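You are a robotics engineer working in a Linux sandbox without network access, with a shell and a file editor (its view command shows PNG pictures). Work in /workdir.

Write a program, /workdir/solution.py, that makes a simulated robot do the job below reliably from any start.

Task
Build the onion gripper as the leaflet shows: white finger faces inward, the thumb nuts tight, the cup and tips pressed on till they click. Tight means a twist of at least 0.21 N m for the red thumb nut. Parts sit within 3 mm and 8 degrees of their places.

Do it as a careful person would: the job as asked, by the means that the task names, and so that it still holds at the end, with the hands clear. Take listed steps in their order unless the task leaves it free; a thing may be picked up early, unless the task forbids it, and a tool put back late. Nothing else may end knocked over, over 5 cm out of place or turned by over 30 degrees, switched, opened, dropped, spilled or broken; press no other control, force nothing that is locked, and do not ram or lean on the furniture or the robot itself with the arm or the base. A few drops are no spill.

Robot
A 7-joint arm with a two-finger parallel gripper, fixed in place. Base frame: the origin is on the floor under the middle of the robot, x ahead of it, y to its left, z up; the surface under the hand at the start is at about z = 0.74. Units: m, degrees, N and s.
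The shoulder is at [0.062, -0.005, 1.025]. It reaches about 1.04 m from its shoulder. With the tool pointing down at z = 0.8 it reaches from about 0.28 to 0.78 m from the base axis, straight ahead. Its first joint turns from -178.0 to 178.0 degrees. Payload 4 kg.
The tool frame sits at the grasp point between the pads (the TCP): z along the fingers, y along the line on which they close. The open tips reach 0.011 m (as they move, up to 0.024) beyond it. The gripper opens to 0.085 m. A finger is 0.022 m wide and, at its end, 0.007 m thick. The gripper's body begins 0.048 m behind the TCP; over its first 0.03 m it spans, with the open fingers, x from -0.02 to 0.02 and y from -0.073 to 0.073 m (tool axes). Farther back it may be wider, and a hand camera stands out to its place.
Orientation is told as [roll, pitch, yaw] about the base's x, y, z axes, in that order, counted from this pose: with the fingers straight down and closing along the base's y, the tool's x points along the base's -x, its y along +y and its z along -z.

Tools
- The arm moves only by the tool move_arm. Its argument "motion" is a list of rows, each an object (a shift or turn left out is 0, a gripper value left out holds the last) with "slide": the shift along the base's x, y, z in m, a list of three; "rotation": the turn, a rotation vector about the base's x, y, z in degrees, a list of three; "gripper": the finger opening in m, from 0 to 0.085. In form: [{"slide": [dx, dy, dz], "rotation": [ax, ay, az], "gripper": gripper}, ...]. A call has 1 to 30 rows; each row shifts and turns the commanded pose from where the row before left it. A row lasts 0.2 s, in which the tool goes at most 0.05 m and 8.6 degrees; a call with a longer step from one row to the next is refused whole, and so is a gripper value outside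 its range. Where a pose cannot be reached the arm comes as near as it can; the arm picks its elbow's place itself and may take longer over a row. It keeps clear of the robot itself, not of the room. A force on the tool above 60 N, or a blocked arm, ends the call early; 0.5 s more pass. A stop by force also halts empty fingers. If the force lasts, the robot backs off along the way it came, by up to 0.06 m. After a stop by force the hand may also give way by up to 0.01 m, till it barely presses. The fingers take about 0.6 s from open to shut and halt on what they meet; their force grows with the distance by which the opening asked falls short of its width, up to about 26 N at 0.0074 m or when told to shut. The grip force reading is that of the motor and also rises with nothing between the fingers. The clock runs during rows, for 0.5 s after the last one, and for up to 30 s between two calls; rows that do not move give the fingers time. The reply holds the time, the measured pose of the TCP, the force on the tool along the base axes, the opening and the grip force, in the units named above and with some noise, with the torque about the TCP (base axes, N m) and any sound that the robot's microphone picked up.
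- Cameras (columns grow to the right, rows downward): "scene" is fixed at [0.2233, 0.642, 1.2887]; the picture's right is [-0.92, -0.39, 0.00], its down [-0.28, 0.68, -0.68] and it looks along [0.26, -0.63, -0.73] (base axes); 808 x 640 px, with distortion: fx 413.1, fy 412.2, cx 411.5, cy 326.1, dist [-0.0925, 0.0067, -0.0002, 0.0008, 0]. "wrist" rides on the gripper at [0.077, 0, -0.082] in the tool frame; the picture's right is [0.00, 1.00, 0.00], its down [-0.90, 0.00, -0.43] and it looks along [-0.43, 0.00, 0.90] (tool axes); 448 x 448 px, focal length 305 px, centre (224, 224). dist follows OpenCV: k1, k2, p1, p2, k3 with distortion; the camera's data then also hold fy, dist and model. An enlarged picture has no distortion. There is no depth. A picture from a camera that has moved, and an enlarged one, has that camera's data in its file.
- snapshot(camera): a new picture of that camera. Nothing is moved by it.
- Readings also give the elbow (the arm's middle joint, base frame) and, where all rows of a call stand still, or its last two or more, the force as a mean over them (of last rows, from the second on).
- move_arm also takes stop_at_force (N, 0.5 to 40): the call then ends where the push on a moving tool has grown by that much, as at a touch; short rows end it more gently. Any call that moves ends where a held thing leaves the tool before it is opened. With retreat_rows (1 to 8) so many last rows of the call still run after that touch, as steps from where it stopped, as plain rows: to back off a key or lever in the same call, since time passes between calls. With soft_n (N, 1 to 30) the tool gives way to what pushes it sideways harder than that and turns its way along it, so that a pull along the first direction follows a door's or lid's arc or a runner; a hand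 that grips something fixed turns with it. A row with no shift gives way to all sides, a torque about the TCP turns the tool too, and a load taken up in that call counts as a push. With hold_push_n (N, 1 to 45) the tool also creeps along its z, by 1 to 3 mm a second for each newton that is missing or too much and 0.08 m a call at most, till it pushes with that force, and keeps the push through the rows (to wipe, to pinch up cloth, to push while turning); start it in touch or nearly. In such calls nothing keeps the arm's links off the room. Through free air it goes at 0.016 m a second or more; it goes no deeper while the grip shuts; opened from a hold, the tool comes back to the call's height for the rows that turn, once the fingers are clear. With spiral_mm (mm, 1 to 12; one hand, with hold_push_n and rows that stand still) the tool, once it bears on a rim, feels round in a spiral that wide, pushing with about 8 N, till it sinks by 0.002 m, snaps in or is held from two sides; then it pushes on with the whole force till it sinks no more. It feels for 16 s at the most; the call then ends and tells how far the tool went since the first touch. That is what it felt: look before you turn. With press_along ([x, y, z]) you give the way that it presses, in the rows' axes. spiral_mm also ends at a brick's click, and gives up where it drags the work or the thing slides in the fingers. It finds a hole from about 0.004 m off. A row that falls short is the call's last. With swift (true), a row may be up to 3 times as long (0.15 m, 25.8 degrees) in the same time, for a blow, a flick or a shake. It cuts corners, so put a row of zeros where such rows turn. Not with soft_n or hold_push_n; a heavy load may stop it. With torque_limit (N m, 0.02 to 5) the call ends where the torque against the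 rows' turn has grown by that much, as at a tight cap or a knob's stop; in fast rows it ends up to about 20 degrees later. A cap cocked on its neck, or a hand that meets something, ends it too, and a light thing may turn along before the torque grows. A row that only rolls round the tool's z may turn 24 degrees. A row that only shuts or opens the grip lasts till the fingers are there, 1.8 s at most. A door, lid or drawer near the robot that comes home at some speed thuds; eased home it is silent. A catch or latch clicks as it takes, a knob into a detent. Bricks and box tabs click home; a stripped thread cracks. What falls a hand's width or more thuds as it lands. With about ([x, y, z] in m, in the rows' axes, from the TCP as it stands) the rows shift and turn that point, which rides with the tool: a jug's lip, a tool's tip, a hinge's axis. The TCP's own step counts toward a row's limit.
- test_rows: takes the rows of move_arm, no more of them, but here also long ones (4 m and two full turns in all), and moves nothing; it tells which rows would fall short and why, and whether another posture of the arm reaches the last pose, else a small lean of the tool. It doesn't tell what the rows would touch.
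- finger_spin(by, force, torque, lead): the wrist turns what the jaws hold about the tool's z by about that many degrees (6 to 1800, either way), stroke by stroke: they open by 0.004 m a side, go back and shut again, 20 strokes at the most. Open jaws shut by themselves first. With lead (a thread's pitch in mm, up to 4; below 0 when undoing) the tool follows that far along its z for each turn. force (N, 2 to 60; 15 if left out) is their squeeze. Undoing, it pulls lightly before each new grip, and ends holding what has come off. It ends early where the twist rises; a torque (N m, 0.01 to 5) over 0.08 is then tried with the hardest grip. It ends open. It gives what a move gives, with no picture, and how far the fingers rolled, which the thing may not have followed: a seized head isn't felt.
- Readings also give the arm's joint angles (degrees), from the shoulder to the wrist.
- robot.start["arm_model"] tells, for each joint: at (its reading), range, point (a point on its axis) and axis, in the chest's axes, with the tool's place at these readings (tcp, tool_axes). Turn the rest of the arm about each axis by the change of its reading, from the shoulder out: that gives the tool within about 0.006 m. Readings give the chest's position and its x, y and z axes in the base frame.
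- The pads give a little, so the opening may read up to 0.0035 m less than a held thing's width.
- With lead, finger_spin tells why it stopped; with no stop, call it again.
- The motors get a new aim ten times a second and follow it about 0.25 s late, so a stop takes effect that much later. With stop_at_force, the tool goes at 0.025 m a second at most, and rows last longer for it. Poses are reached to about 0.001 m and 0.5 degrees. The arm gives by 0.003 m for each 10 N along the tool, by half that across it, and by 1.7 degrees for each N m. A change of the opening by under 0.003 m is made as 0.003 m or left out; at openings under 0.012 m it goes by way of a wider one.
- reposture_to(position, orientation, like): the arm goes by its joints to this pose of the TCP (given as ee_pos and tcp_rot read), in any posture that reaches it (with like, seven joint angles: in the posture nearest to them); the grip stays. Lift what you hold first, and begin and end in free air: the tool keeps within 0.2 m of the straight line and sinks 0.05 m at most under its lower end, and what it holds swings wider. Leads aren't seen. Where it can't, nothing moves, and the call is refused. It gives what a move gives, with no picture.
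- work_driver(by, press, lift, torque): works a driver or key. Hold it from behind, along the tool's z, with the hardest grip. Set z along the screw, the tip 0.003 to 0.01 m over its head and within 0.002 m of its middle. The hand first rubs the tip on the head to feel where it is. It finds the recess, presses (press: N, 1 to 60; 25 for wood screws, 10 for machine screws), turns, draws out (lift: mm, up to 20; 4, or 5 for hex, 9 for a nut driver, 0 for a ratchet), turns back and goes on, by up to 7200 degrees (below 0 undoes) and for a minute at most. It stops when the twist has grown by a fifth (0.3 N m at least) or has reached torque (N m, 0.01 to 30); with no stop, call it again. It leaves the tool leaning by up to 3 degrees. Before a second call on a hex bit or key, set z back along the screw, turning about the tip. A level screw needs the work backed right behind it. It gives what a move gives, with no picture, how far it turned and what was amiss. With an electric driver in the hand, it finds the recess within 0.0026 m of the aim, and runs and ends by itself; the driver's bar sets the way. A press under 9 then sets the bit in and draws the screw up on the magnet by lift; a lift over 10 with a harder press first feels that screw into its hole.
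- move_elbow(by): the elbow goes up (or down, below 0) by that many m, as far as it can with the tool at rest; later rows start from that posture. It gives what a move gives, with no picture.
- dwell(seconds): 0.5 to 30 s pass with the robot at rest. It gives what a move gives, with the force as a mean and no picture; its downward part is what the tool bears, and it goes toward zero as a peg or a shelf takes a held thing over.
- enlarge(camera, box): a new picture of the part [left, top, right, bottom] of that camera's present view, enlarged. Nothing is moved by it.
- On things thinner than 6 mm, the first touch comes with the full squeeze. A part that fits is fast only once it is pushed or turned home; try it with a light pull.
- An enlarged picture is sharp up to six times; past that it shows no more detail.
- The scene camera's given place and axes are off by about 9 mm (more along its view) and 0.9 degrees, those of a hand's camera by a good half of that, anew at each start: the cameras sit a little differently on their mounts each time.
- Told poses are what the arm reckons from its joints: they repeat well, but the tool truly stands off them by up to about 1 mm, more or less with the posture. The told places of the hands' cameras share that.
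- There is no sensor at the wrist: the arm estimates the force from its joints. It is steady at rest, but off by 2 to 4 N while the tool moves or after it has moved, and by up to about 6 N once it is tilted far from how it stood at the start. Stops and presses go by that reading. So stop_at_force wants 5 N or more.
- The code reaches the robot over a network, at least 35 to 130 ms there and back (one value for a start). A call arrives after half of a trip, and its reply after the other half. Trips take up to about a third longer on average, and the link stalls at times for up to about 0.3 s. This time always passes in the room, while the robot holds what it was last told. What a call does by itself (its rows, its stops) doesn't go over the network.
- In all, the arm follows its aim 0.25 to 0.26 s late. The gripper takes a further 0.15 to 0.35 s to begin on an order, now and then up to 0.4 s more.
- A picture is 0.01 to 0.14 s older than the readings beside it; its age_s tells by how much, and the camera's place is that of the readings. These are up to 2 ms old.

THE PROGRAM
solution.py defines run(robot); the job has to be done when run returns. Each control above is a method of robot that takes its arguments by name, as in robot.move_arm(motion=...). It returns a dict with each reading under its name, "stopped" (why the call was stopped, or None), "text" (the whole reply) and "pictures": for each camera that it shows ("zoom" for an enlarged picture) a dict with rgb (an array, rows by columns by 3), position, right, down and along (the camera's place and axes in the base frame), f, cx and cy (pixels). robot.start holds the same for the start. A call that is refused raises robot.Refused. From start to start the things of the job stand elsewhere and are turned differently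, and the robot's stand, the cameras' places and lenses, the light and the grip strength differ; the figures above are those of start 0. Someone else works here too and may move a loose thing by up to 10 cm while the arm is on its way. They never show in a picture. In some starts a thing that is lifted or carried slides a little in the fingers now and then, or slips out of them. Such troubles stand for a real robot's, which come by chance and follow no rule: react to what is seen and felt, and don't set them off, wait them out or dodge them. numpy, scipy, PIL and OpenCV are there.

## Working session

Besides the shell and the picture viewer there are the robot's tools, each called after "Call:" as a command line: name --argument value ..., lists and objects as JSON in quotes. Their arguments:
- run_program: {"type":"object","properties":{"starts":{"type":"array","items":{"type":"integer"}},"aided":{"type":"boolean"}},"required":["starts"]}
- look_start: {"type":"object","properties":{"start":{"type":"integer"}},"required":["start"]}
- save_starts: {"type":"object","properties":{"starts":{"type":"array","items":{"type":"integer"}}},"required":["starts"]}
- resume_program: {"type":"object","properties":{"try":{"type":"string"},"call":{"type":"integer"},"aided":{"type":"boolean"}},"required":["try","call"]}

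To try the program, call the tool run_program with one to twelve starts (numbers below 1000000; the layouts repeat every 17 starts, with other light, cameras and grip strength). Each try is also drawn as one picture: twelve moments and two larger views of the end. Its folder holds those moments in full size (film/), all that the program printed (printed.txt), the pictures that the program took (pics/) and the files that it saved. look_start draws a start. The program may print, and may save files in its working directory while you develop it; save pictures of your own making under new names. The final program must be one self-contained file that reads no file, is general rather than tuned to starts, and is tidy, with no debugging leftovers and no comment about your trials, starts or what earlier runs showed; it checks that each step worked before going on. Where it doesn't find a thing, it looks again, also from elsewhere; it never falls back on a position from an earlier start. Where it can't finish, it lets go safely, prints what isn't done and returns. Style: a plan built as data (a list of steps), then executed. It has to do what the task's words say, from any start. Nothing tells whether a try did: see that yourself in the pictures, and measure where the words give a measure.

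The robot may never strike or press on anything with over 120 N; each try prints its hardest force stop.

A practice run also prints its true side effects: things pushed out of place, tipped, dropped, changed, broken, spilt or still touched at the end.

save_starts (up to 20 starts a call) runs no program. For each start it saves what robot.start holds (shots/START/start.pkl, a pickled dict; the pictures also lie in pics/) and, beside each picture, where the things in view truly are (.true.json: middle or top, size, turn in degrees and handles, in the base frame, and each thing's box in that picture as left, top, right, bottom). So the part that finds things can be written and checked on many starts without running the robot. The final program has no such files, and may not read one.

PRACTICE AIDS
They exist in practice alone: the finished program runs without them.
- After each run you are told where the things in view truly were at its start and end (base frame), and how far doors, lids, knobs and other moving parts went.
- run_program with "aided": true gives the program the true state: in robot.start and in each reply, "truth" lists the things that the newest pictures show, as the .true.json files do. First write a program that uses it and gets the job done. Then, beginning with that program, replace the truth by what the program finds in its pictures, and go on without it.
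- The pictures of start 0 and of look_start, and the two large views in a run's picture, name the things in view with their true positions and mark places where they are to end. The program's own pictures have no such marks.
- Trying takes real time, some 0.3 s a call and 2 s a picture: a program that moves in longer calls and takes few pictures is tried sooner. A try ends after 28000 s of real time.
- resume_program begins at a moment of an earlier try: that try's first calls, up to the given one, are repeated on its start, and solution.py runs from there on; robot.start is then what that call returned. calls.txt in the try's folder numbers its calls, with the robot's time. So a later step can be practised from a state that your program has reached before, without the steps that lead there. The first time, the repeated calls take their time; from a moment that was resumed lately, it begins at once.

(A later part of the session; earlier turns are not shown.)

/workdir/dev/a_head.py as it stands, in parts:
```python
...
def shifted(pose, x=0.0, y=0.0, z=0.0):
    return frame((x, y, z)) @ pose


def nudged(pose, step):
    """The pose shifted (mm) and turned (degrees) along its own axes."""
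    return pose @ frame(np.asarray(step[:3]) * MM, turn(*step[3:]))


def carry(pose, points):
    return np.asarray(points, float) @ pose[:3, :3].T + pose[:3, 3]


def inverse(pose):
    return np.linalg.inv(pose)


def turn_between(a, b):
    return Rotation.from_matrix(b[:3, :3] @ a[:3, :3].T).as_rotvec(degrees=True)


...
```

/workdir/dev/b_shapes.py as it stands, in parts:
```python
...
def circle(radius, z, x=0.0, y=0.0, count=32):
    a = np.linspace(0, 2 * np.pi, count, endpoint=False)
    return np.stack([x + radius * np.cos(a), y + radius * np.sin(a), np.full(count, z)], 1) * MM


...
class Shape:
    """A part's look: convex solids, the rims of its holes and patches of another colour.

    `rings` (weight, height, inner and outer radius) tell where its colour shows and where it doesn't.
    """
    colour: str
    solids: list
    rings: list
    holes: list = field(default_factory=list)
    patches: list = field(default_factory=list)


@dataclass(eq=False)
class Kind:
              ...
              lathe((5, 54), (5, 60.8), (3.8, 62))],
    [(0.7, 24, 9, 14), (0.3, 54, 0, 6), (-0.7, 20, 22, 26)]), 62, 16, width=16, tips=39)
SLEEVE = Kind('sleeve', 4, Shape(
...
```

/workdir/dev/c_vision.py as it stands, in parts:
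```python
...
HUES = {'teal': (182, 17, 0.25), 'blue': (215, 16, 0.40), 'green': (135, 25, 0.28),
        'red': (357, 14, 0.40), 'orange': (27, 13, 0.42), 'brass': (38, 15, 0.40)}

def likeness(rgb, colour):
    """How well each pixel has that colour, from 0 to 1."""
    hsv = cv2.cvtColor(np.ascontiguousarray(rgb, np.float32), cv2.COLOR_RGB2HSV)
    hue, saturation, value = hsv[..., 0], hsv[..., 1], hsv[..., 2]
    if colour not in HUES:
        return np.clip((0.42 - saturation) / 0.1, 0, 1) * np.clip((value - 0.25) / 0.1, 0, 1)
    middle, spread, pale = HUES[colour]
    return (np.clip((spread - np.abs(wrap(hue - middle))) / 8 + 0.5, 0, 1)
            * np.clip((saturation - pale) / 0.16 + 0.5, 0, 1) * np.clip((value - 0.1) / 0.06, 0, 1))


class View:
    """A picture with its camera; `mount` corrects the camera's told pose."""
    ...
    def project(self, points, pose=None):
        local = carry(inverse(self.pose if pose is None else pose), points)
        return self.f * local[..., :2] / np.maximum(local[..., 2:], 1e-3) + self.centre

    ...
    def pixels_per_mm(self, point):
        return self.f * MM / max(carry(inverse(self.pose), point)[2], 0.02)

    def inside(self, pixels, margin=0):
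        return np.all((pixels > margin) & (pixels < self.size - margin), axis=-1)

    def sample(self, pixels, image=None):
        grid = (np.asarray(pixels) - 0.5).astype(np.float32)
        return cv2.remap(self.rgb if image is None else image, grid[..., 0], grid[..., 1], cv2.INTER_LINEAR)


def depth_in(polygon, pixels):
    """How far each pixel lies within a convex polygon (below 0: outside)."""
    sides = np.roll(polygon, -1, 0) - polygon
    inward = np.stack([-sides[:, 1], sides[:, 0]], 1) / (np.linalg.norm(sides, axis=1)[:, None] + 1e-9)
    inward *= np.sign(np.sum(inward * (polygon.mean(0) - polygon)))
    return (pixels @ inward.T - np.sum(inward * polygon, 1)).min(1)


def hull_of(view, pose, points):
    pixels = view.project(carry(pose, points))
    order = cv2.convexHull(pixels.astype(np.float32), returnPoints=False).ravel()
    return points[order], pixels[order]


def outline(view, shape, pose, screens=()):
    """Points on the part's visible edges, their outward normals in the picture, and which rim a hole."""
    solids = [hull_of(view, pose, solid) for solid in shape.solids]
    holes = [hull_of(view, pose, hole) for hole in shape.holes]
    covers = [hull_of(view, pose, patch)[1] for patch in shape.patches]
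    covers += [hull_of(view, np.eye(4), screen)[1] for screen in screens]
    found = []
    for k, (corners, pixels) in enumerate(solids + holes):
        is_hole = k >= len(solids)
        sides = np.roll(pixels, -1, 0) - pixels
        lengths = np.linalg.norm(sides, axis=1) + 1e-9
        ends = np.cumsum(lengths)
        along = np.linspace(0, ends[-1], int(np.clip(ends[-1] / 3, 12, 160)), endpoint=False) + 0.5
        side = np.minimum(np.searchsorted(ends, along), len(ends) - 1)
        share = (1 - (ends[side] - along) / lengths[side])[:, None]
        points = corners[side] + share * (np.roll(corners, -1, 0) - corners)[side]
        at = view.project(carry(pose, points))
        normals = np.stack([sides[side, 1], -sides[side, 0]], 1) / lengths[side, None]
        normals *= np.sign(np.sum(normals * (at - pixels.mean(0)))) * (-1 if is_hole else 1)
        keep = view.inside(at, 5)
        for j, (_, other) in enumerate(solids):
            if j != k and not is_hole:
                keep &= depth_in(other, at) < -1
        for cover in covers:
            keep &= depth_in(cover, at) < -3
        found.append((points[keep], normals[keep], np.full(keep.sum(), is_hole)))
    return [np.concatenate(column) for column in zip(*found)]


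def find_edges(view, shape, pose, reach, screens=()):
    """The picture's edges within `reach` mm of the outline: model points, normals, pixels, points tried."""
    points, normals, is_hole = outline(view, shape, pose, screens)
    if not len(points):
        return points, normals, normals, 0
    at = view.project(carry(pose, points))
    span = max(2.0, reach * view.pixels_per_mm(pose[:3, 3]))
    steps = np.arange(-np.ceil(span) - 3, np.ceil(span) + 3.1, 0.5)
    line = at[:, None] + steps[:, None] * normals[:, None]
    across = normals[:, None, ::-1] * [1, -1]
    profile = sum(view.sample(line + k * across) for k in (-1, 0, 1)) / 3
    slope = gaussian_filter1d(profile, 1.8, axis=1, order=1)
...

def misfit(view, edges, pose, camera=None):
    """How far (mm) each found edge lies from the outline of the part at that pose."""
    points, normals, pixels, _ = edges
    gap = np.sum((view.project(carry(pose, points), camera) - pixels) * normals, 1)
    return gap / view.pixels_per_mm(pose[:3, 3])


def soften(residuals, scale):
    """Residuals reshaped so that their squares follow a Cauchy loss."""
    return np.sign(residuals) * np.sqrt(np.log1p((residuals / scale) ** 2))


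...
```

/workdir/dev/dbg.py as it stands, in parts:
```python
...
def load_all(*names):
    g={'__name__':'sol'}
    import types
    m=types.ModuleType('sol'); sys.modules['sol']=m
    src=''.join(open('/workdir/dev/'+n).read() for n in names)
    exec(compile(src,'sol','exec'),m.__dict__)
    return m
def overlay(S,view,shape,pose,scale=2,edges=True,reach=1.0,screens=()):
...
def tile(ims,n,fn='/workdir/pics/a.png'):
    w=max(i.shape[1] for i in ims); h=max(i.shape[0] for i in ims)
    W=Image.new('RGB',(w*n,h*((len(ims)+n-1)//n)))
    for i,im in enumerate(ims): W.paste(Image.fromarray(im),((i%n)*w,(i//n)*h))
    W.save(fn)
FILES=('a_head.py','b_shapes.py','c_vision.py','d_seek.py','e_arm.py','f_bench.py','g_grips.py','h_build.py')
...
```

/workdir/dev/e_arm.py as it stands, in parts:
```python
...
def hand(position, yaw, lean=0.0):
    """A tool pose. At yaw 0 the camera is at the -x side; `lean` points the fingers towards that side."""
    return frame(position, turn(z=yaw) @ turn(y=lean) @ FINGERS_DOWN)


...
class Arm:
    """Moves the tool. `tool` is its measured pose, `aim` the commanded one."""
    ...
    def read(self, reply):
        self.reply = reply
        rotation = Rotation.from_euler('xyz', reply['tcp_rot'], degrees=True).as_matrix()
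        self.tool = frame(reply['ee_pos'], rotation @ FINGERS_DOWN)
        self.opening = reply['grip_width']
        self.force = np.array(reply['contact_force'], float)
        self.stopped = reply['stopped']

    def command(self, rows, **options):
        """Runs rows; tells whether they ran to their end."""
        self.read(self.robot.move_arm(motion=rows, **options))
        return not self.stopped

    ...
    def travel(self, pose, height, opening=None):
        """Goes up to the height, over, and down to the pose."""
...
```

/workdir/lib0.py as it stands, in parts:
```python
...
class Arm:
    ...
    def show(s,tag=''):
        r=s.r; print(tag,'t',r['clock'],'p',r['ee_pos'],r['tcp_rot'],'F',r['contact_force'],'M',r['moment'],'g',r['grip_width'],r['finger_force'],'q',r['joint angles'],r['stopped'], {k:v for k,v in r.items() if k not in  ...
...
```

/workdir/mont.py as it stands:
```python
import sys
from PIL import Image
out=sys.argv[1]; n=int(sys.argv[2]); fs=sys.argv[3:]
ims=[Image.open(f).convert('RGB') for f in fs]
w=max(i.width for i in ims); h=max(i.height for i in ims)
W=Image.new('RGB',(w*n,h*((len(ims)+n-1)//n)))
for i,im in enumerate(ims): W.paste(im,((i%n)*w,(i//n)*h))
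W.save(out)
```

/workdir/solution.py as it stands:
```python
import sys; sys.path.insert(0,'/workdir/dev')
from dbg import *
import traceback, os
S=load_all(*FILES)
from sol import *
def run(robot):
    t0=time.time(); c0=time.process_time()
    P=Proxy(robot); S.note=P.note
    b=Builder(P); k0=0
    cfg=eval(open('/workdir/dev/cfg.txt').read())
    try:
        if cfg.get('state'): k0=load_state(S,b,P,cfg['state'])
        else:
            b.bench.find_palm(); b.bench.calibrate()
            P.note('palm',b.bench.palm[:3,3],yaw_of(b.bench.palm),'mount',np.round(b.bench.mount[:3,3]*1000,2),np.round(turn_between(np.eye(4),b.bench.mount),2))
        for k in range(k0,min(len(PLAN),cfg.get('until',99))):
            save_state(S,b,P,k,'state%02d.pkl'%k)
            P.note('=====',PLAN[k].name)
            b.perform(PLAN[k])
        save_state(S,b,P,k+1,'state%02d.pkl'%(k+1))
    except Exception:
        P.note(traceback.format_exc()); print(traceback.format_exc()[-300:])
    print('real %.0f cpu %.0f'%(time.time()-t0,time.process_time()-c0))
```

Call:
run_program --starts '[13,3]'

```text
start 13: the program ran to its end; ended at 77 s after 38 calls; force stops 0; side effects: grip stem is still touched; picture: runs/006_start13/film.png
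truly, at the start (base frame, m): gripper palm middle [0.473, 0.261, 0.774], turned -165.0 degrees; bellows finger middle [0.302, 0.524, 0.791], turned 126.0 degrees; bellows finger middle [0.215, 0.545, 0.791], turned 45.0 degrees; bellows finger middle [0.346, 0.486, 0.791], turned -47.0 degrees; bellows finger middle [0.389, 0.441, 0.791], turned -47.0 degrees; spacer sleeve middle [0.551, 0.111, 0.751], turned -45.0 degrees; spacer sleeve middle [0.595, 0.067, 0.751], turned -45.0 degrees; spacer sleeve middle [0.639, 0.023, 0.751], turned -45.0 degrees; spacer sleeve middle [0.681, -0.046, 0.751], turned -133.0 degrees; suction stem middle [0.239, 0.496, 0.775], turned -47.0 degrees; clamp plate middle [0.705, 0.133, 0.761], turned -45.0 degrees; red thumb nut middle [0.511, 0.069, 0.752], turned -45.0 degrees; finger tip middle [0.266, 0.457, 0.756], turned 67.0 degrees; red thumb nut middle [0.554, 0.026, 0.752], turned -45.0 degrees; finger tip middle [0.19, 0.483, 0.756], turned -37.0 degrees; red thumb nut middle [0.598, -0.018, 0.752], turned -45.0 degrees
truly, at the end (base frame, m): gripper palm middle [0.473, 0.261, 0.774], turned -165.0 degrees; bellows finger middle [0.302, 0.524, 0.791], turned 126.0 degrees; bellows finger middle [0.215, 0.545, 0.791], turned 45.0 degrees; bellows finger middle [0.346, 0.486, 0.791], turned -47.0 degrees; bellows finger middle [0.389, 0.441, 0.791], turned -47.0 degrees; spacer sleeve middle [0.551, 0.111, 0.751], turned -45.0 degrees; spacer sleeve middle [0.595, 0.067, 0.751], turned -45.0 degrees; spacer sleeve middle [0.639, 0.023, 0.751], turned -45.0 degrees; spacer sleeve middle [0.681, -0.046, 0.751], turned -133.0 degrees; suction stem middle [0.474, 0.261, 0.819], turned -96.0 degrees; clamp plate middle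 [0.705, 0.133, 0.761], turned -45.0 degrees; red thumb nut middle [0.511, 0.069, 0.752], turned -45.0 degrees; finger tip middle [0.266, 0.457, 0.756], turned 67.0 degrees; red thumb nut middle [0.554, 0.026, 0.752], turned -45.0 degrees; finger tip middle [0.19, 0.483, 0.756], turned -37.0 degrees; red thumb nut middle [0.598, -0.018, 0.752], turned -45.0 degrees
st recent call last):
  File "solution.py", line 19, in run
    b.perform(PLAN[k])
    ~~~~~~~~~^^^^^^^^^
  File "sol", line 1001, in perform
  File "sol", line 981, in set_down
  File "sol", line 968, in bring
  File "sol", line 944, in check_held
sol.Setback: the stem is not seen well in the hand

real 71 cpu 31

start 3: the program ran to its end; ended at 79 s after 41 calls; force stops 0; side effects: grip stem is still touched; picture: runs/006_start3/film.png
truly, at the start (base frame, m): gripper palm middle [0.568, 0.239, 0.774], turned 148.0 degrees; bellows finger middle [0.385, 0.573, 0.791], turned 52.0 degrees; bellows finger middle [0.467, 0.519, 0.791], turned -134.0 degrees; bellows finger middle [0.488, 0.474, 0.791], turned -46.0 degrees; bellows finger middle [0.532, 0.43, 0.791], turned -46.0 degrees; spacer sleeve middle [0.693, 0.111, 0.751], turned -45.0 degrees; spacer sleeve middle [0.737, 0.067, 0.751], turned -45.0 degrees; spacer sleeve middle [0.792, 0.029, 0.751], turned 38.0 degrees; spacer sleeve middle [0.824, -0.021, 0.751], turned -45.0 degrees; suction stem middle [0.447, 0.613, 0.771], turned -22.0 degrees; clamp plate middle [0.846, 0.133, 0.761], turned -45.0 degrees; red thumb nut middle [0.652, 0.07, 0.752], turned -45.0 degrees; finger tip middle [0.302, 0.466, 0.756], turned -46.0 degrees; red thumb nut middle [0.696, 0.026, 0.752], turned -45.0 degrees; finger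 tip middle [0.373, 0.419, 0.756], turned 78.0 degrees; red thumb nut middle [0.74, -0.018, 0.752], turned -45.0 degrees
truly, at the end (base frame, m): gripper palm middle [0.568, 0.239, 0.774], turned 148.0 degrees; bellows finger middle [0.385, 0.573, 0.791], turned 52.0 degrees; bellows finger middle [0.467, 0.519, 0.791], turned -134.0 degrees; bellows finger middle [0.488, 0.474, 0.791], turned -46.0 degrees; bellows finger middle [0.532, 0.43, 0.791], turned -46.0 degrees; spacer sleeve middle [0.737, 0.067, 0.751], turned -45.0 degrees; spacer sleeve middle [0.792, 0.029, 0.751], turned 38.0 degrees; spacer sleeve middle [0.824, -0.021, 0.751], turned -45.0 degrees; suction stem middle [0.571, 0.24, 0.807], turned -54.0 degrees; clamp plate middle [0.846, 0.133, 0.761], turned -45.0 degrees; finger tip middle [0.302, 0.466, 0.756], turned -46.0 degrees; red thumb nut middle [0.696, 0.026, 0.752], turned -45.0 degrees; finger tip middle [0.373, 0.419, 0.756], turned 78.0 degrees; red thumb nut middle [0.74, -0.018, 0.752], turned -45.0 degrees; finger tip middle [0.388, 0.377, 0.756], turned -46.0 degrees; red thumb nut middle [0.783, -0.062, 0.752], turned -45.0 degrees
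Traceback (most recent call last):
  File "solution.py", line 19, in run
    b.perform(PLAN[k])
    ~~~~~~~~~^^^^^^^^^
  File "sol", line 1001, in perform
  File "sol", line 986, in set_down
sol.Setback: the stem did not go in

real 69 cpu 28
```

```bash
cd /workdir; for s in 13 3; do cut -c1-250 runs/006_start$s/notes.txt | grep -v '^  '; ls runs/006_start$s/pics/*.png | tail -7 | tr '\n' ' '; done; python mont.py pics/a.png 3 $(ls runs/006_start13/pics/*.png | tail -3) $(ls runs/006_start3/pics/*.png | tail -4 | sed -n '1p;3p;4p')
```

```text
[18 34s] palm [0.47206165 0.26019118 0.73986366] 14.856167588416332 mount [-2.24 -1.94  3.99] [-0.26  0.37 -0.  ]
[18 34s] STATE state00.pkl call 18
[18 34s] ===== stem
[22 51s] looked for stem [0.212 0.504] [('tip', [0.244, 0.389]), ('tip', [0.267, 0.457]), ('tip', [0.189, 0.484]), ('cup', [0.307, 0.423]), ('finger', [0.303, 0.525]), ('finger', [0.346, 0.486]), ('finger', [0.214, 0.545]), ('finger', [0.388, 0.441])
[25 58s] watch A stem [237.9 493.2 739.6] 0.0 single [ 0.  -1.  -2.3] 0.56
[28 65s] watch B stem [237.9 495.1 744.1] 0.0 single [0.1 0.3 0.4] 0.7
[30 67s] watch C stem [238.  495.3 744.4] 0.0 single [0.1 0.2 0.3] 0.71
[32 70s] gripped stem 0.0161 30.0 lean 0.1
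[35 74s] palm [ 0.28 -0.24  0.29] -0.0 0.99
[38 77s] held stem [ 0.06 -0.27 -1.16] [-0.2  0.9 -0. ] 0.38 0.0161
[38 77s] Traceback (most recent call last):
sol.Setback: the stem is not seen well in the hand

runs/006_start13/pics/027_wrist.png runs/006_start13/pics/030_wrist.png runs/006_start13/pics/031_zoom.png runs/006_start13/pics/035_zoom.png runs/006_start13/pics/037_zoom.png runs/006_start13/pics/043_wrist.png runs/006_start13/pics/047_zoom.png [18 32s] palm [0.56857587 0.23877905 0.74026365] -32.23717362405119 mount [-1.12  5.48 -0.47] [-0.16  0.49  0.33]
[18 32s] STATE state00.pkl call 18
[18 32s] ===== stem
[22 50s] looked for stem [0.439 0.594] [('tip', [0.373, 0.418]), ('tip', [0.301, 0.465]), ('tip', [0.388, 0.374]), ('cup', [0.451, 0.408]), ('finger', [0.385, 0.574]), ('finger', [0.468, 0.518]), ('finger', [0.49, 0.472]), ('stem', [0.448, 0.614])]
[25 57s] watch A stem [447.3 612.3 738.4] 0.0 single [-0.1 -0.3 -1.1] 0.64
[28 63s] watch B stem [447.6 612.9 740.6] 0.0 single [-1.6 -2.8 -6. ] 0.48
[30 65s] watch C stem [447.5 613.1 740.8] 0.0 single [-0.1  0.1  0.2] 0.66
[32 68s] gripped stem 0.0156 22.7 lean 7.9
[35 73s] palm [ 0.13 -0.13 -0.25] -0.01 0.99
[38 75s] held stem [ 5.84 -0.46  0.47] [ 0.4 -5.3  0. ] 0.57 0.0156
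[39 75s] palm [-0.32  0.25  0.53] -0.01 0.96
[40 77s] settled [ 0.2   0.18 15.09] [ 0.15 -0.11  0.06]
[41 79s] down [ 0.4   0.38 12.29] [0.3 0.7 1.7] stopped in row 6: the force on the tool changed by as much as was asked; the commanded pose now lies on the row's line, as far along as the tool got
[41 79s] Traceback (most recent call last):
sol.Setback: the stem did not go in

runs/006_start3/pics/030_wrist.png runs/006_start3/pics/031_zoom.png runs/006_start3/pics/035_zoom.png runs/006_start3/pics/037_zoom.png runs/006_start3/pics/043_wrist.png runs/006_start3/pics/047_zoom.png runs/006_start3/pics/048_wrist.png 
```

View /workdir/pics/a.png

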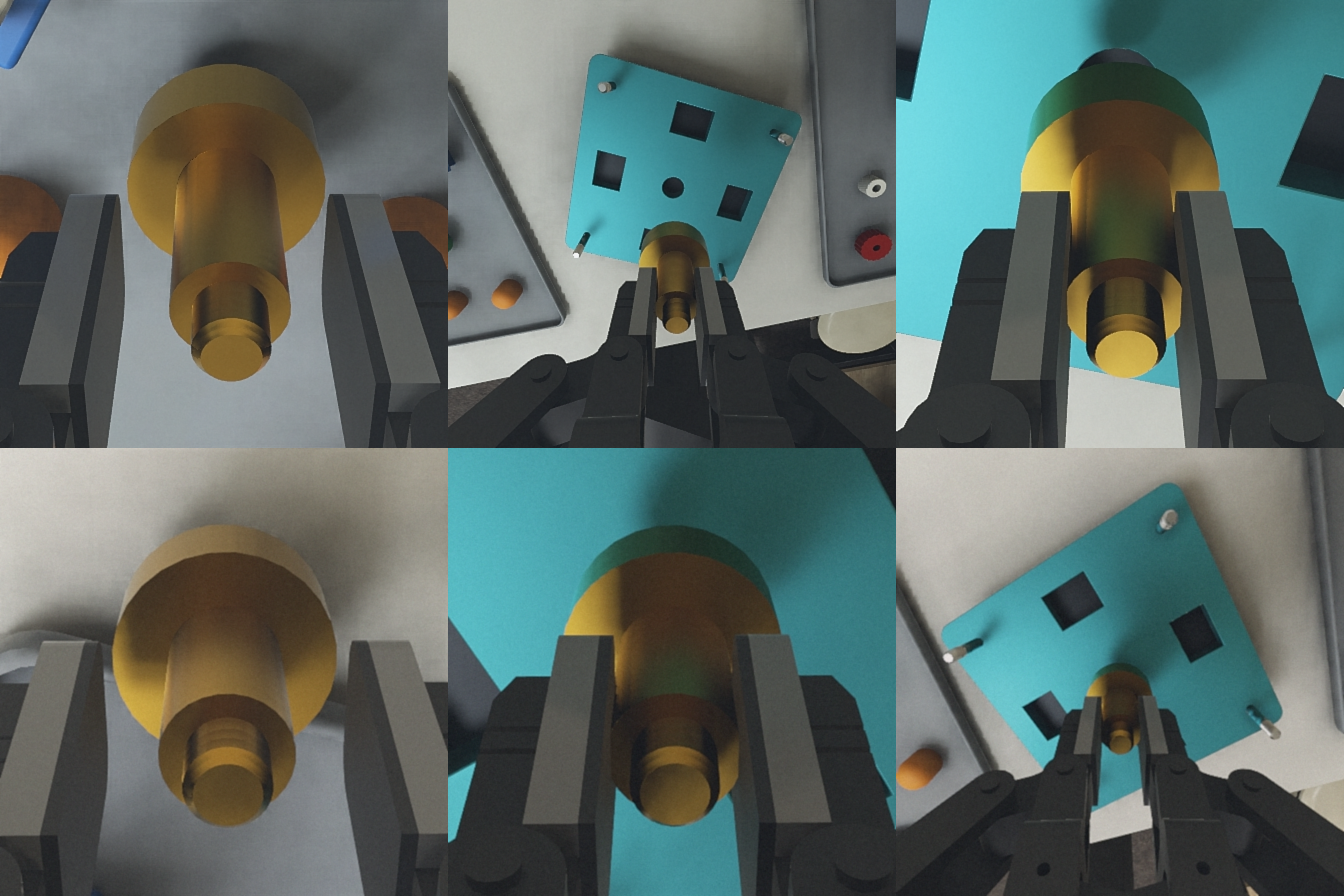

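```bash
cd /workdir; df -h . | tail -1; python - <<'E'
p='/workdir/dev/c_vision.py'; s=open(p).read()
old=s[s.index('def outline('):s.index('def misfit(')]
new='''def outline(view, shape, pose, screens=()):
    """Points on the part's visible edges, their outward normals in the picture, and the sort of each edge."""
    solids = [hull_of(view, pose, solid) for solid in shape.solids]
    loops = ([(SIDE, *solid) for solid in solids] + [(HOLE, *hull_of(view, pose, hole)) for hole in shape.holes]
             + [(RIM, *hull_of(view, pose, rim)) for rim in shape.rims])
    covers = [hull_of(view, pose, patch)[1] for patch in shape.patches]
    covers += [hull_of(view, np.eye(4), screen)[1] for screen in screens]
    found = []
    for k, (sort, corners, pixels) in enumerate(loops):
        sides = np.roll(pixels, -1, 0) - pixels
        lengths = np.linalg.norm(sides, axis=1) + 1e-9
        ends = np.cumsum(lengths)
        along = np.linspace(0, ends[-1], int(np.clip(ends[-1] / 3, 12, 160)), endpoint=False) + 0.5
        side = np.minimum(np.searchsorted(ends, along), len(ends) - 1)
        share = (1 - (ends[side] - along) / lengths[side])[:, None]
        points = corners[side] + share * (np.roll(corners, -1, 0) - corners)[side]
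        at = view.project(carry(pose, points))
        normals = np.stack([sides[side, 1], -sides[side, 0]], 1) / lengths[side, None]
        normals *= np.sign(np.sum(normals * (at - pixels.mean(0)))) * (-1 if sort == HOLE else 1)
        keep = view.inside(at, 5)
        for j, (others, other) in enumerate(solids):
            if (sort == SIDE and j != k) or (sort == RIM and others[:, 2].max() > corners[0, 2] + 1e-4):
                keep &= depth_in(other, at) < -1
        low, high = at.min(0) - 3, at.max(0) + 3
        for cover in covers:
            if np.all(cover.max(0) > low) and np.all(cover.min(0) < high):
                keep &= depth_in(cover, at) < -3
        found.append((points[keep], normals[keep], np.full(keep.sum(), sort)))
    return [np.concatenate(column) for column in zip(*found)]


def find_edges(view, shape, pose, reach, screens=()):
    """The picture's edges within `reach` mm of the outline: model points, normals, pixels, points tried."""
    points, normals, sort = outline(view, shape, pose, screens)
    if not len(points):
        return points, normals, normals, 0
    at, sort = view.project(carry(pose, points)), sort[:, None]
    span = max(2.0, reach * view.pixels_per_mm(pose[:3, 3]))
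    steps = np.arange(-np.ceil(span) - 4, np.ceil(span) + 4.1, 0.5)
    line = at[:, None] + steps[:, None] * normals[:, None]
    across = normals[:, None, ::-1] * [1, -1]
    profile = sum(view.sample(line + k * across) for k in (-1, 0, 1)) / 3
    slope = gaussian_filter1d(profile, 1.8, axis=1, order=1)
    like = likeness(profile, shape.colour)
    within, beyond = np.roll(like, 7, 1), np.roll(like, -7, 1)
    contrast, darkening = np.linalg.norm(slope, axis=2), np.maximum(-slope.mean(2), 0) * 1.7
    if shape.colour not in HUES:
        strength, gate = darkening, within
    elif shape.mirrors:
        strength, gate = contrast, 1.0
    else:
        strength, gate = np.where(sort == HOLE, darkening, contrast), within * np.where(sort == SIDE, 1 - beyond, 1)
    peak = (strength >= np.roll(strength, 1, 1)) & (strength > np.roll(strength, -1, 1))
    score = strength * gate * peak * (np.abs(steps) <= span) * view.inside(line, 2)
    best = np.clip((score * (1 - 0.4 * np.abs(steps) / span)).argmax(1), 1, len(steps) - 2)
    rows = np.arange(len(at))
    before, top, after = (strength[rows, best + k] for k in (-1, 0, 1))
    offset = steps[best] + 0.25 * np.clip((before - after) / (before - 2 * top + after - 1e-9), -1, 1)
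    good = score[rows, best] > 0.006
    return points[good], normals[good], (at + offset[:, None] * normals)[good], len(at)


'''
s=s.replace(old,new).replace("\n\n\ndef likeness","\nSIDE, HOLE, RIM = range(3)\n\n\ndef likeness")
open(p,'w').write(s)
p='/workdir/dev/b_shapes.py'; s=open(p).read()
s=s.replace("    patches: list = field(default_factory=list)\n","    patches: list = field(default_factory=list)\n    rims: list = field(default_factory=list)\n    mirrors: bool = False\n")
s=s.replace("(-0.7, 20, 22, 26)]), 62","(-0.7, 20, 22, 26)],\n    rims=[circle(16, 26), circle(8, 54), circle(3.8, 62)], mirrors=True), 62")
open(p,'w').write(s)
E
cat >> dev/dbg.py <<'E'
def hook_fits(S,P):
    import cv2, numpy as np, os
    fit0=S.fit; os.makedirs('fits',exist_ok=True); cnt=[0]
    def fit(views,shape,guess,freedom,reaches=(3.0,1.5,0.8),screens=()):
        r=fit0(views,shape,guess,freedom,reaches,screens)
        caller=sys._getframe(1).f_code.co_name
        if caller!='seek':
            v=views[0]; d=dict(v.__dict__); d['rgb']=cv2.imencode('.png',(np.clip(v.rgb,0,1)*255+.5).astype(np.uint8))[1]
            name=[k for k,o in S.__dict__.items() if o is shape or getattr(o,'shape',None) is shape and isinstance(o,S.Kind)]
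            cnt[0]+=1
            pickle.dump(dict(view=d,name=name[0] if name else None,shape=None if name else shape.__dict__,guess=guess,freedom=freedom,reaches=reaches,screens=screens,res=r,tool=P.builder.arm.tool,opening=P.builder.arm.opening),open('fits/%04d_%03d_%s_%s.pkl'%(P.n,cnt[0],caller,name[0] if name else 'x'),'wb'))
        return r
    S.fit=fit
def load_fit(S,fn):
    import cv2, numpy as np
    d=pickle.load(open(fn,'rb')); v=S.View.__new__(S.View); v.__dict__.update(d['view']); v.rgb=cv2.imdecode(v.rgb,1).astype(np.float32)/255
    d['view']=v
    if d['name']:
        o=getattr(S,d['name']); d['shape']=o.shape if isinstance(o,S.Kind) else o
    else: d['shape']=S.Shape(**d['shape'])
    return d
def load_pic(S,fn,mount=None):
    import json, numpy as np
    p=json.load(open(fn[:-4]+'.json')); p['rgb']=np.array(Image.open(fn).convert('RGB'))
    return S.View(p) if mount is None else S.View(p,mount)
E
cat > dev/show.py <<'E'
# show.py ncols fits...  : refit with the current code and overlay
import sys; sys.path.insert(0,'/workdir/dev')
from dbg import *
S=load_all(*FILES)
from sol import *
ims=[]
for fn in sys.argv[2:]:
    d=load_fit(S,fn)
    pose,q=fit([d['view']],d['shape'],d['guess'],d['freedom'],d['reaches'],d['screens'])
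    c=inverse(d['guess'])@pose
    print(fn.split('/')[-1],'was %.2f now %.2f'%(d['res'][1],q),np.round(c[:3,3]*1000,2),np.round(turn_between(np.eye(4),c),1))
    ims.append(overlay(S,d['view'],d['shape'],pose,1,screens=d['screens']))
if int(sys.argv[1]): tile(ims,int(sys.argv[1]))
E
sed -i 's/    b=Builder(P); k0=0/    b=Builder(P); k0=0; P.builder=b; hook_fits(S,P)/' solution.py
```

```text
/dev/vda        252G  1.6G   80G   2% /
```

Call:
run_program --starts '[13,3]'

```text
start 13: the program ran to its end; ended at 172 s after 84 calls; force stops 0; side effects: grip sleeve2 is still touched; picture: runs/007_start13/film.png
truly, at the start (base frame, m): gripper palm middle [0.473, 0.261, 0.774], turned -165.0 degrees; bellows finger middle [0.302, 0.524, 0.791], turned 126.0 degrees; bellows finger middle [0.215, 0.545, 0.791], turned 45.0 degrees; bellows finger middle [0.346, 0.486, 0.791], turned -47.0 degrees; bellows finger middle [0.389, 0.441, 0.791], turned -47.0 degrees; spacer sleeve middle [0.551, 0.111, 0.751], turned -45.0 degrees; spacer sleeve middle [0.595, 0.067, 0.751], turned -45.0 degrees; spacer sleeve middle [0.639, 0.023, 0.751], turned -45.0 degrees; spacer sleeve middle [0.681, -0.046, 0.751], turned -133.0 degrees; suction stem middle [0.239, 0.496, 0.775], turned -47.0 degrees; clamp plate middle [0.705, 0.133, 0.761], turned -45.0 degrees; red thumb nut middle [0.511, 0.069, 0.752], turned -45.0 degrees; finger tip middle [0.266, 0.457, 0.756], turned 67.0 degrees; red thumb nut middle [0.554, 0.026, 0.752], turned -45.0 degrees; finger tip middle [0.19, 0.483, 0.756], turned -37.0 degrees; red thumb nut middle [0.598, -0.018, 0.752], turned -45.0 degrees
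truly, at the end (base frame, m): gripper palm middle [0.473, 0.261, 0.774], turned -165.0 degrees; bellows finger middle [0.302, 0.524, 0.791], turned 126.0 degrees; bellows finger middle [0.215, 0.545, 0.791], turned 45.0 degrees; bellows finger middle [0.346, 0.486, 0.791], turned -47.0 degrees; bellows finger middle [0.389, 0.441, 0.791], turned -47.0 degrees; spacer sleeve middle [0.551, 0.111, 0.751], turned -45.0 degrees; spacer sleeve middle [0.595, 0.067, 0.751], turned -45.0 degrees; spacer sleeve middle [0.516, 0.332, 0.815], turned -15.0 degrees; spacer sleeve middle [0.681, -0.046, 0.751], turned -133.0 degrees; suction stem middle [0.473, 0.26, 0.795], turned -167.0 degrees; clamp plate middle [0.705, 0.133, 0.761], turned -45.0 degrees; red thumb nut middle [0.511, 0.069, 0.752], turned -45.0 degrees; finger tip middle [0.266, 0.457, 0.756], turned 67.0 degrees; red thumb nut middle [0.554, 0.026, 0.752], turned -45.0 degrees; finger tip middle [0.19, 0.483, 0.756], turned -37.0 degrees; red thumb nut middle [0.598, -0.018, 0.752], turned -45.0 degrees
Traceback (most recent call last):
  File "solution.py", line 19, in run
    b.perform(PLAN[k])
    ~~~~~~~~~^^^^^^^^^
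  File "sol", line 1008, in perform
  File "sol", line 993, in set_down
sol.Setback: the sleeve did not go in

real 178 cpu 88

start 3: the program ran to its end; ended at 166 s after 79 calls; force stops 0; side effects: grip sleeve1 is still touched; picture: runs/007_start3/film.png
truly, at the start (base frame, m): gripper palm middle [0.568, 0.239, 0.774], turned 148.0 degrees; bellows finger middle [0.385, 0.573, 0.791], turned 52.0 degrees; bellows finger middle [0.467, 0.519, 0.791], turned -134.0 degrees; bellows finger middle [0.488, 0.474, 0.791], turned -46.0 degrees; bellows finger middle [0.532, 0.43, 0.791], turned -46.0 degrees; spacer sleeve middle [0.693, 0.111, 0.751], turned -45.0 degrees; spacer sleeve middle [0.737, 0.067, 0.751], turned -45.0 degrees; spacer sleeve middle [0.792, 0.029, 0.751], turned 38.0 degrees; spacer sleeve middle [0.824, -0.021, 0.751], turned -45.0 degrees; suction stem middle [0.447, 0.613, 0.771], turned -22.0 degrees; clamp plate middle [0.846, 0.133, 0.761], turned -45.0 degrees; red thumb nut middle [0.652, 0.07, 0.752], turned -45.0 degrees; finger tip middle [0.302, 0.466, 0.756], turned -46.0 degrees; red thumb nut middle [0.696, 0.026, 0.752], turned -45.0 degrees; finger tip middle [0.373, 0.419, 0.756], turned 78.0 degrees; red thumb nut middle [0.74, -0.018, 0.752], turned -45.0 degrees
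truly, at the end (base frame, m): gripper palm middle [0.568, 0.239, 0.774], turned 148.0 degrees; bellows finger middle [0.385, 0.573, 0.791], turned 52.0 degrees; bellows finger middle [0.467, 0.519, 0.791], turned -134.0 degrees; bellows finger middle [0.488, 0.474, 0.791], turned -46.0 degrees; bellows finger middle [0.532, 0.43, 0.791], turned -46.0 degrees; spacer sleeve middle [0.693, 0.111, 0.751], turned -45.0 degrees; spacer sleeve middle [0.649, 0.257, 0.803], turned -18.0 degrees; spacer sleeve middle [0.824, -0.021, 0.751], turned -45.0 degrees; suction stem middle [0.568, 0.239, 0.795], turned -55.0 degrees; clamp plate middle [0.846, 0.133, 0.761], turned -45.0 degrees; red thumb nut middle [0.652, 0.07, 0.752], turned -45.0 degrees; finger tip middle [0.302, 0.466, 0.756], turned -46.0 degrees; red thumb nut middle [0.696, 0.026, 0.752], turned -45.0 degrees; finger tip middle [0.373, 0.419, 0.756], turned 78.0 degrees; red thumb nut middle [0.74, -0.018, 0.752], turned -45.0 degrees; finger tip middle [0.388, 0.377, 0.756], turned -46.0 degrees
Traceback (most recent call last):
  File "solution.py", line 19, in run
    b.perform(PLAN[k])
    ~~~~~~~~~^^^^^^^^^
  File "sol", line 1008, in perform
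  File "sol", line 993, in set_down
sol.Setback: the sleeve did not go in

real 179 cpu 90
```

```bash
cd /workdir; for s in 13 3; do cut -c1-150 runs/007_start$s/notes.txt | grep -v '^  ' | tail -n +7; done; python dev/show.py 3 $(ls runs/007_start13/fits/*.pkl | tail -5 | sed -n '2p;4p;5p') $(ls runs/007_start3/fits/*.pkl | tail -5 | sed -n '2p;4p;5p')
```

```text
[33 97s] watch C stem [238.3 495.4 744.5] 0.0 single [-0.  -0.   0.1] 0.99
[40 103s] gripped stem 0.0156 30.6 lean 0.4
[43 109s] palm [-0.09  0.07  0.19] 0.02 0.99
[46 112s] held stem [ 0.74 -0.46  0.99] [-0.5 -0.3  0. ] 0.96 0.0156
[47 112s] palm [-0.07  0.07  0.01] -0.0 0.99
[53 117s] settled [-0.42 -0.33 15.55] [ 0.2  -0.36 -0.05]
[54 119s] down [-0.22 -0.43  1.45] [ 1.3 -1.4  2.8] stopped in row 10: the force on the tool changed by as much as was asked; the commanded pose now l
[57 122s] confirm stem [-0.2  -0.59  0.55] 0.0 0.98
[57 122s] STATE state01.pkl call 57
[57 122s] ===== sleeve 1
[61 147s] looked for sleeve [ 0.679 -0.033] [('nut', [0.509, 0.069]), ('nut', [0.554, 0.025]), ('nut', [0.597, -0.018]), ('nut', [0.641, -0.063]), ('p
[64 151s] watch A sleeve [637.4  22.7 741.6] 0.0 single [0.8 0.  2.2] 0.87
[67 155s] watch B sleeve [638.6  22.8 744.9] 0.0 single [-4.1 -0.  -5.4] 1.0
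[69 157s] watch C sleeve [638.3  22.8 744.4] 0.0 single [-4.3 -0.2 -4.9] 1.0
[71 159s] gripped sleeve 0.0161 29.8 lean 0.0
[74 164s] palm [-0.23 -0.27 -0.6 ] 0.01 0.82
[77 166s] held sleeve [ 1.51 -0.05 -1.39] [-0.3 -0.  -0. ] 0.8 0.0161
[78 166s] palm [ 0.27 -0.13  0.37] -0.01 0.77
[83 170s] settled [ 0.09  0.29 35.18] [ 0.09 -0.27  0.15]
[84 172s] down [ 2.900e-01 -1.000e-02  3.018e+01] [-0.1 -1.8  1.8] stopped in row 6: the force on the tool changed by as much as was asked; the comman
[84 172s] Traceback (most recent call last):
sol.Setback: the sleeve did not go in

[30 92s] watch C stem [447.7 613.4 741.5] 0.0 single [-0.1 -0.  -0.2] 0.97
[32 95s] gripped stem 0.0156 22.7 lean 8.0
[35 100s] palm [-0.12  0.05 -0.04] 0.01 0.99
[38 102s] held stem [-0.09  0.01  0.34] [-0.  -0.1 -0. ] 0.9 0.0156
[39 102s] palm [0.15 0.26 0.38] -0.02 0.99
[45 108s] settled [ 0.16 -0.47 14.66] [ 0.04 -0.19 -0.14]
[46 111s] down [-0.14  0.63  0.96] [0.  0.4 2.9] stopped in row 9: the force on the tool changed by as much as was asked; the commanded pose now lies 
[49 113s] confirm stem [-0.3   0.49  0.82] 0.0 0.98
[49 113s] STATE state01.pkl call 49
[49 113s] ===== sleeve 1
[53 137s] looked for sleeve [0.791 0.009] [('nut', [0.653, 0.07]), ('nut', [0.695, 0.026]), ('nut', [0.784, -0.063]), ('nut', [0.74, -0.019]), ('plate
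[56 141s] watch A sleeve [736.9  66.3 743.9] 0.0 single [-0.1  0.  -0.2] 0.98
[59 145s] watch B sleeve [737.1  66.3 744.6] 0.0 single [-2.6  0.  -4. ] 1.0
[61 147s] watch C sleeve [737.1  66.2 744.8] 0.0 single [-3.7 -0.2 -4.6] 1.0
[68 154s] gripped sleeve 0.016 22.6 lean 0.2
[71 158s] palm [-0.26 -0.13 -0.36] -0.01 0.97
[74 160s] held sleeve [ 1.38 -0.03 -0.72] [ 0.5 -0.7  0. ] 0.58 0.016
[75 160s] palm [-0.09 -0.05  0.09] 0.04 0.84
[78 163s] settled [ 0.13 -0.04 35.09] [-0.02  0.05  0.09]
[79 166s] down [-0.47 -0.54 18.89] [ 0.7 -0.7  4.2] stopped in row 12: the force on the tool changed by as much as was asked; the commanded pose now l
[79 166s] Traceback (most recent call last):
sol.Setback: the sleeve did not go in

0069_017_watch_SLEEVE.pkl was 1.00 now 1.00 [-4.55 -0.22 -5.41] [0. 0. 0.]
0077_019_check_held_SLEEVE.pkl was 0.80 now 0.80 [ 1.51 -0.05 -1.39] [-0.3 -0.  -0. ]
0078_020_track_palm_PALM.pkl was 0.77 now 0.77 [ 0.23 -0.2   0.37] [ 0.  0. -0.]
0061_017_watch_SLEEVE.pkl was 1.00 now 1.00 [-3.68 -0.22 -4.43] [0. 0. 0.]
0074_019_check_held_SLEEVE.pkl was 0.58 now 0.57 [ 1.37 -0.03 -0.71] [ 0.5 -0.6 -0. ]
0075_020_track_palm_PALM.pkl was 0.84 now 0.84 [-0.05 -0.09  0.09] [0. 0. 0.]
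```

View /workdir/pics/a.png

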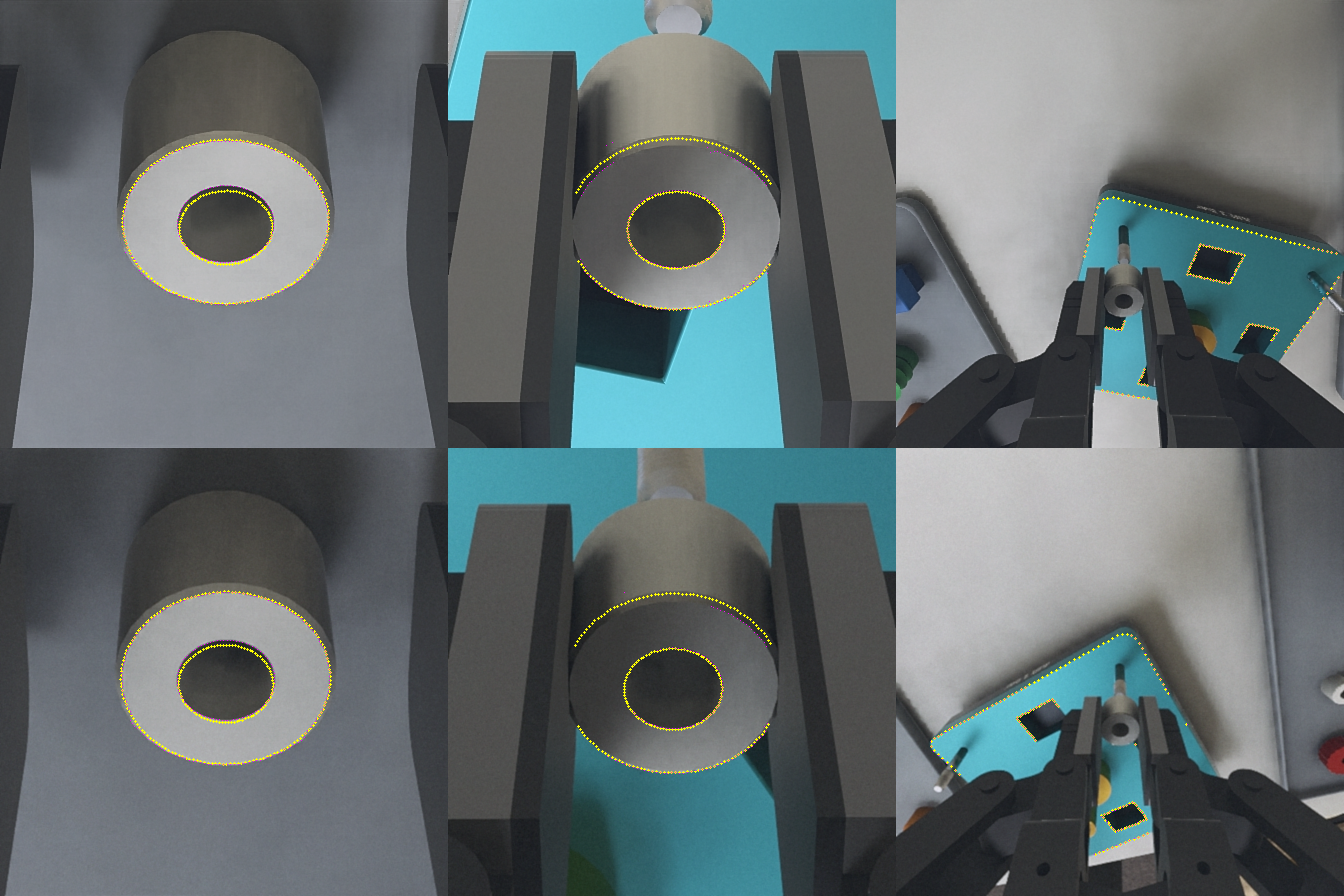

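```bash
cd /workdir; cp solution.py dev/sol_dev.py; cat > dev/t9.py <<'E'
import sys; sys.path.insert(0,'/workdir/dev')
from dbg import *
S=load_all(*FILES)
from sol import *
import glob
# sleeve radii from three views with free position
for run in ('007_start13','007_start3'):
    ds=[load_fit(S,f) for f in sorted(glob.glob('/workdir/runs/%s/fits/*watch_SLEEVE*'%run))]
    pose=ds[-1]['guess']
    for r0,z in ((7.5,14),(3.65,14),(8,0.3)):
        sh=lambda r:Shape('brass',[],[],rims=[circle(r,z,count=96)],mirrors=True)
        E=[find_edges(d['view'],sh(r0),pose,0.6) for d in ds]
        def res(v):
            out=[]
            for d,e in zip(ds,E):
                p=e[0].copy(); p[:,:2]*=v[3]/r0
                out.append(soften(misfit(d['view'],(p,)+e[1:],nudged(pose,[*v[:3],0,0,0])),0.1))
            return np.concatenate(out)
        r=least_squares(res,[0,0,0,r0]); print(run,r0,np.round(r.x,2),np.round(pose[:3,3]*1000+r.x[:3],2),[len(e[0]) for e in E])
E
python dev/t9.py
cat > solution.py <<'E'
import sys; sys.path.insert(0,'/workdir/dev')
from dbg import *
S=load_all(*FILES)
from sol import *
def run(robot):
    arm=Arm(robot)
    def err(p): return np.round((arm.tool[:3,3]-p[:3,3])*1000,2).tolist(), np.round(turn_between(p,arm.tool),2).tolist()
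    def cmd(d,n=1,**k): arm.command([{'slide':(np.array(d)/1000/n).tolist()}]*n,**k)
    for x,y,w in ((0.5,0.0,180),(0.66,0.1,240)):
        p=hand((x,y,0.98),w); arm.travel(p,0.98); print('arrive',err(p))
        for i in range(2): cmd([0,0,0]); print('zero',err(p))
        for d in ([0.3,0,0],)*3+([-0.3,0,0],)*4+([0,0.3,0],)*4+([0,-0.3,0],)*5:
            cmd(d); p=shifted(p,*(np.array(d)/1000)); print(d,err(p)[0],end=' | ')
        print()
        for i in range(3): cmd([0,0,-4],2); p=shifted(p,z=-.004); print('down',err(p))
        for i in range(5):
            e=(p[:3,3]-arm.tool[:3,3])*1000; cmd([e[0],e[1],-3],1); p=shifted(p,z=-.003); print('servo',err(p))
        cmd([0,0,-30],15,stop_at_force=7); p=shifted(p,z=-.03); print('guarded',err(p))
E
```

```text
007_start13 7.5 [-0.55 -0.06 -0.86  7.6 ] [638.01  22.72 744.03] [125, 160, 160]
007_start13 3.65 [-0.18 -0.04 -0.5   3.53] [638.38  22.73 744.38] [61, 96, 94]
007_start13 8 [-0.21 -0.04 -0.36  8.04] [638.35  22.73 744.53] [98, 109, 113]
007_start3 7.5 [-0.08 -0.07  0.06  7.64] [736.99  66.19 744.63] [122, 160, 160]
007_start3 3.65 [ 0.24 -0.09  0.4   3.52] [737.32  66.18 744.98] [59, 92, 96]
007_start3 8 [ 0.09 -0.07  0.44  8.09] [737.17  66.19 745.02] [97, 114, 112]
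```

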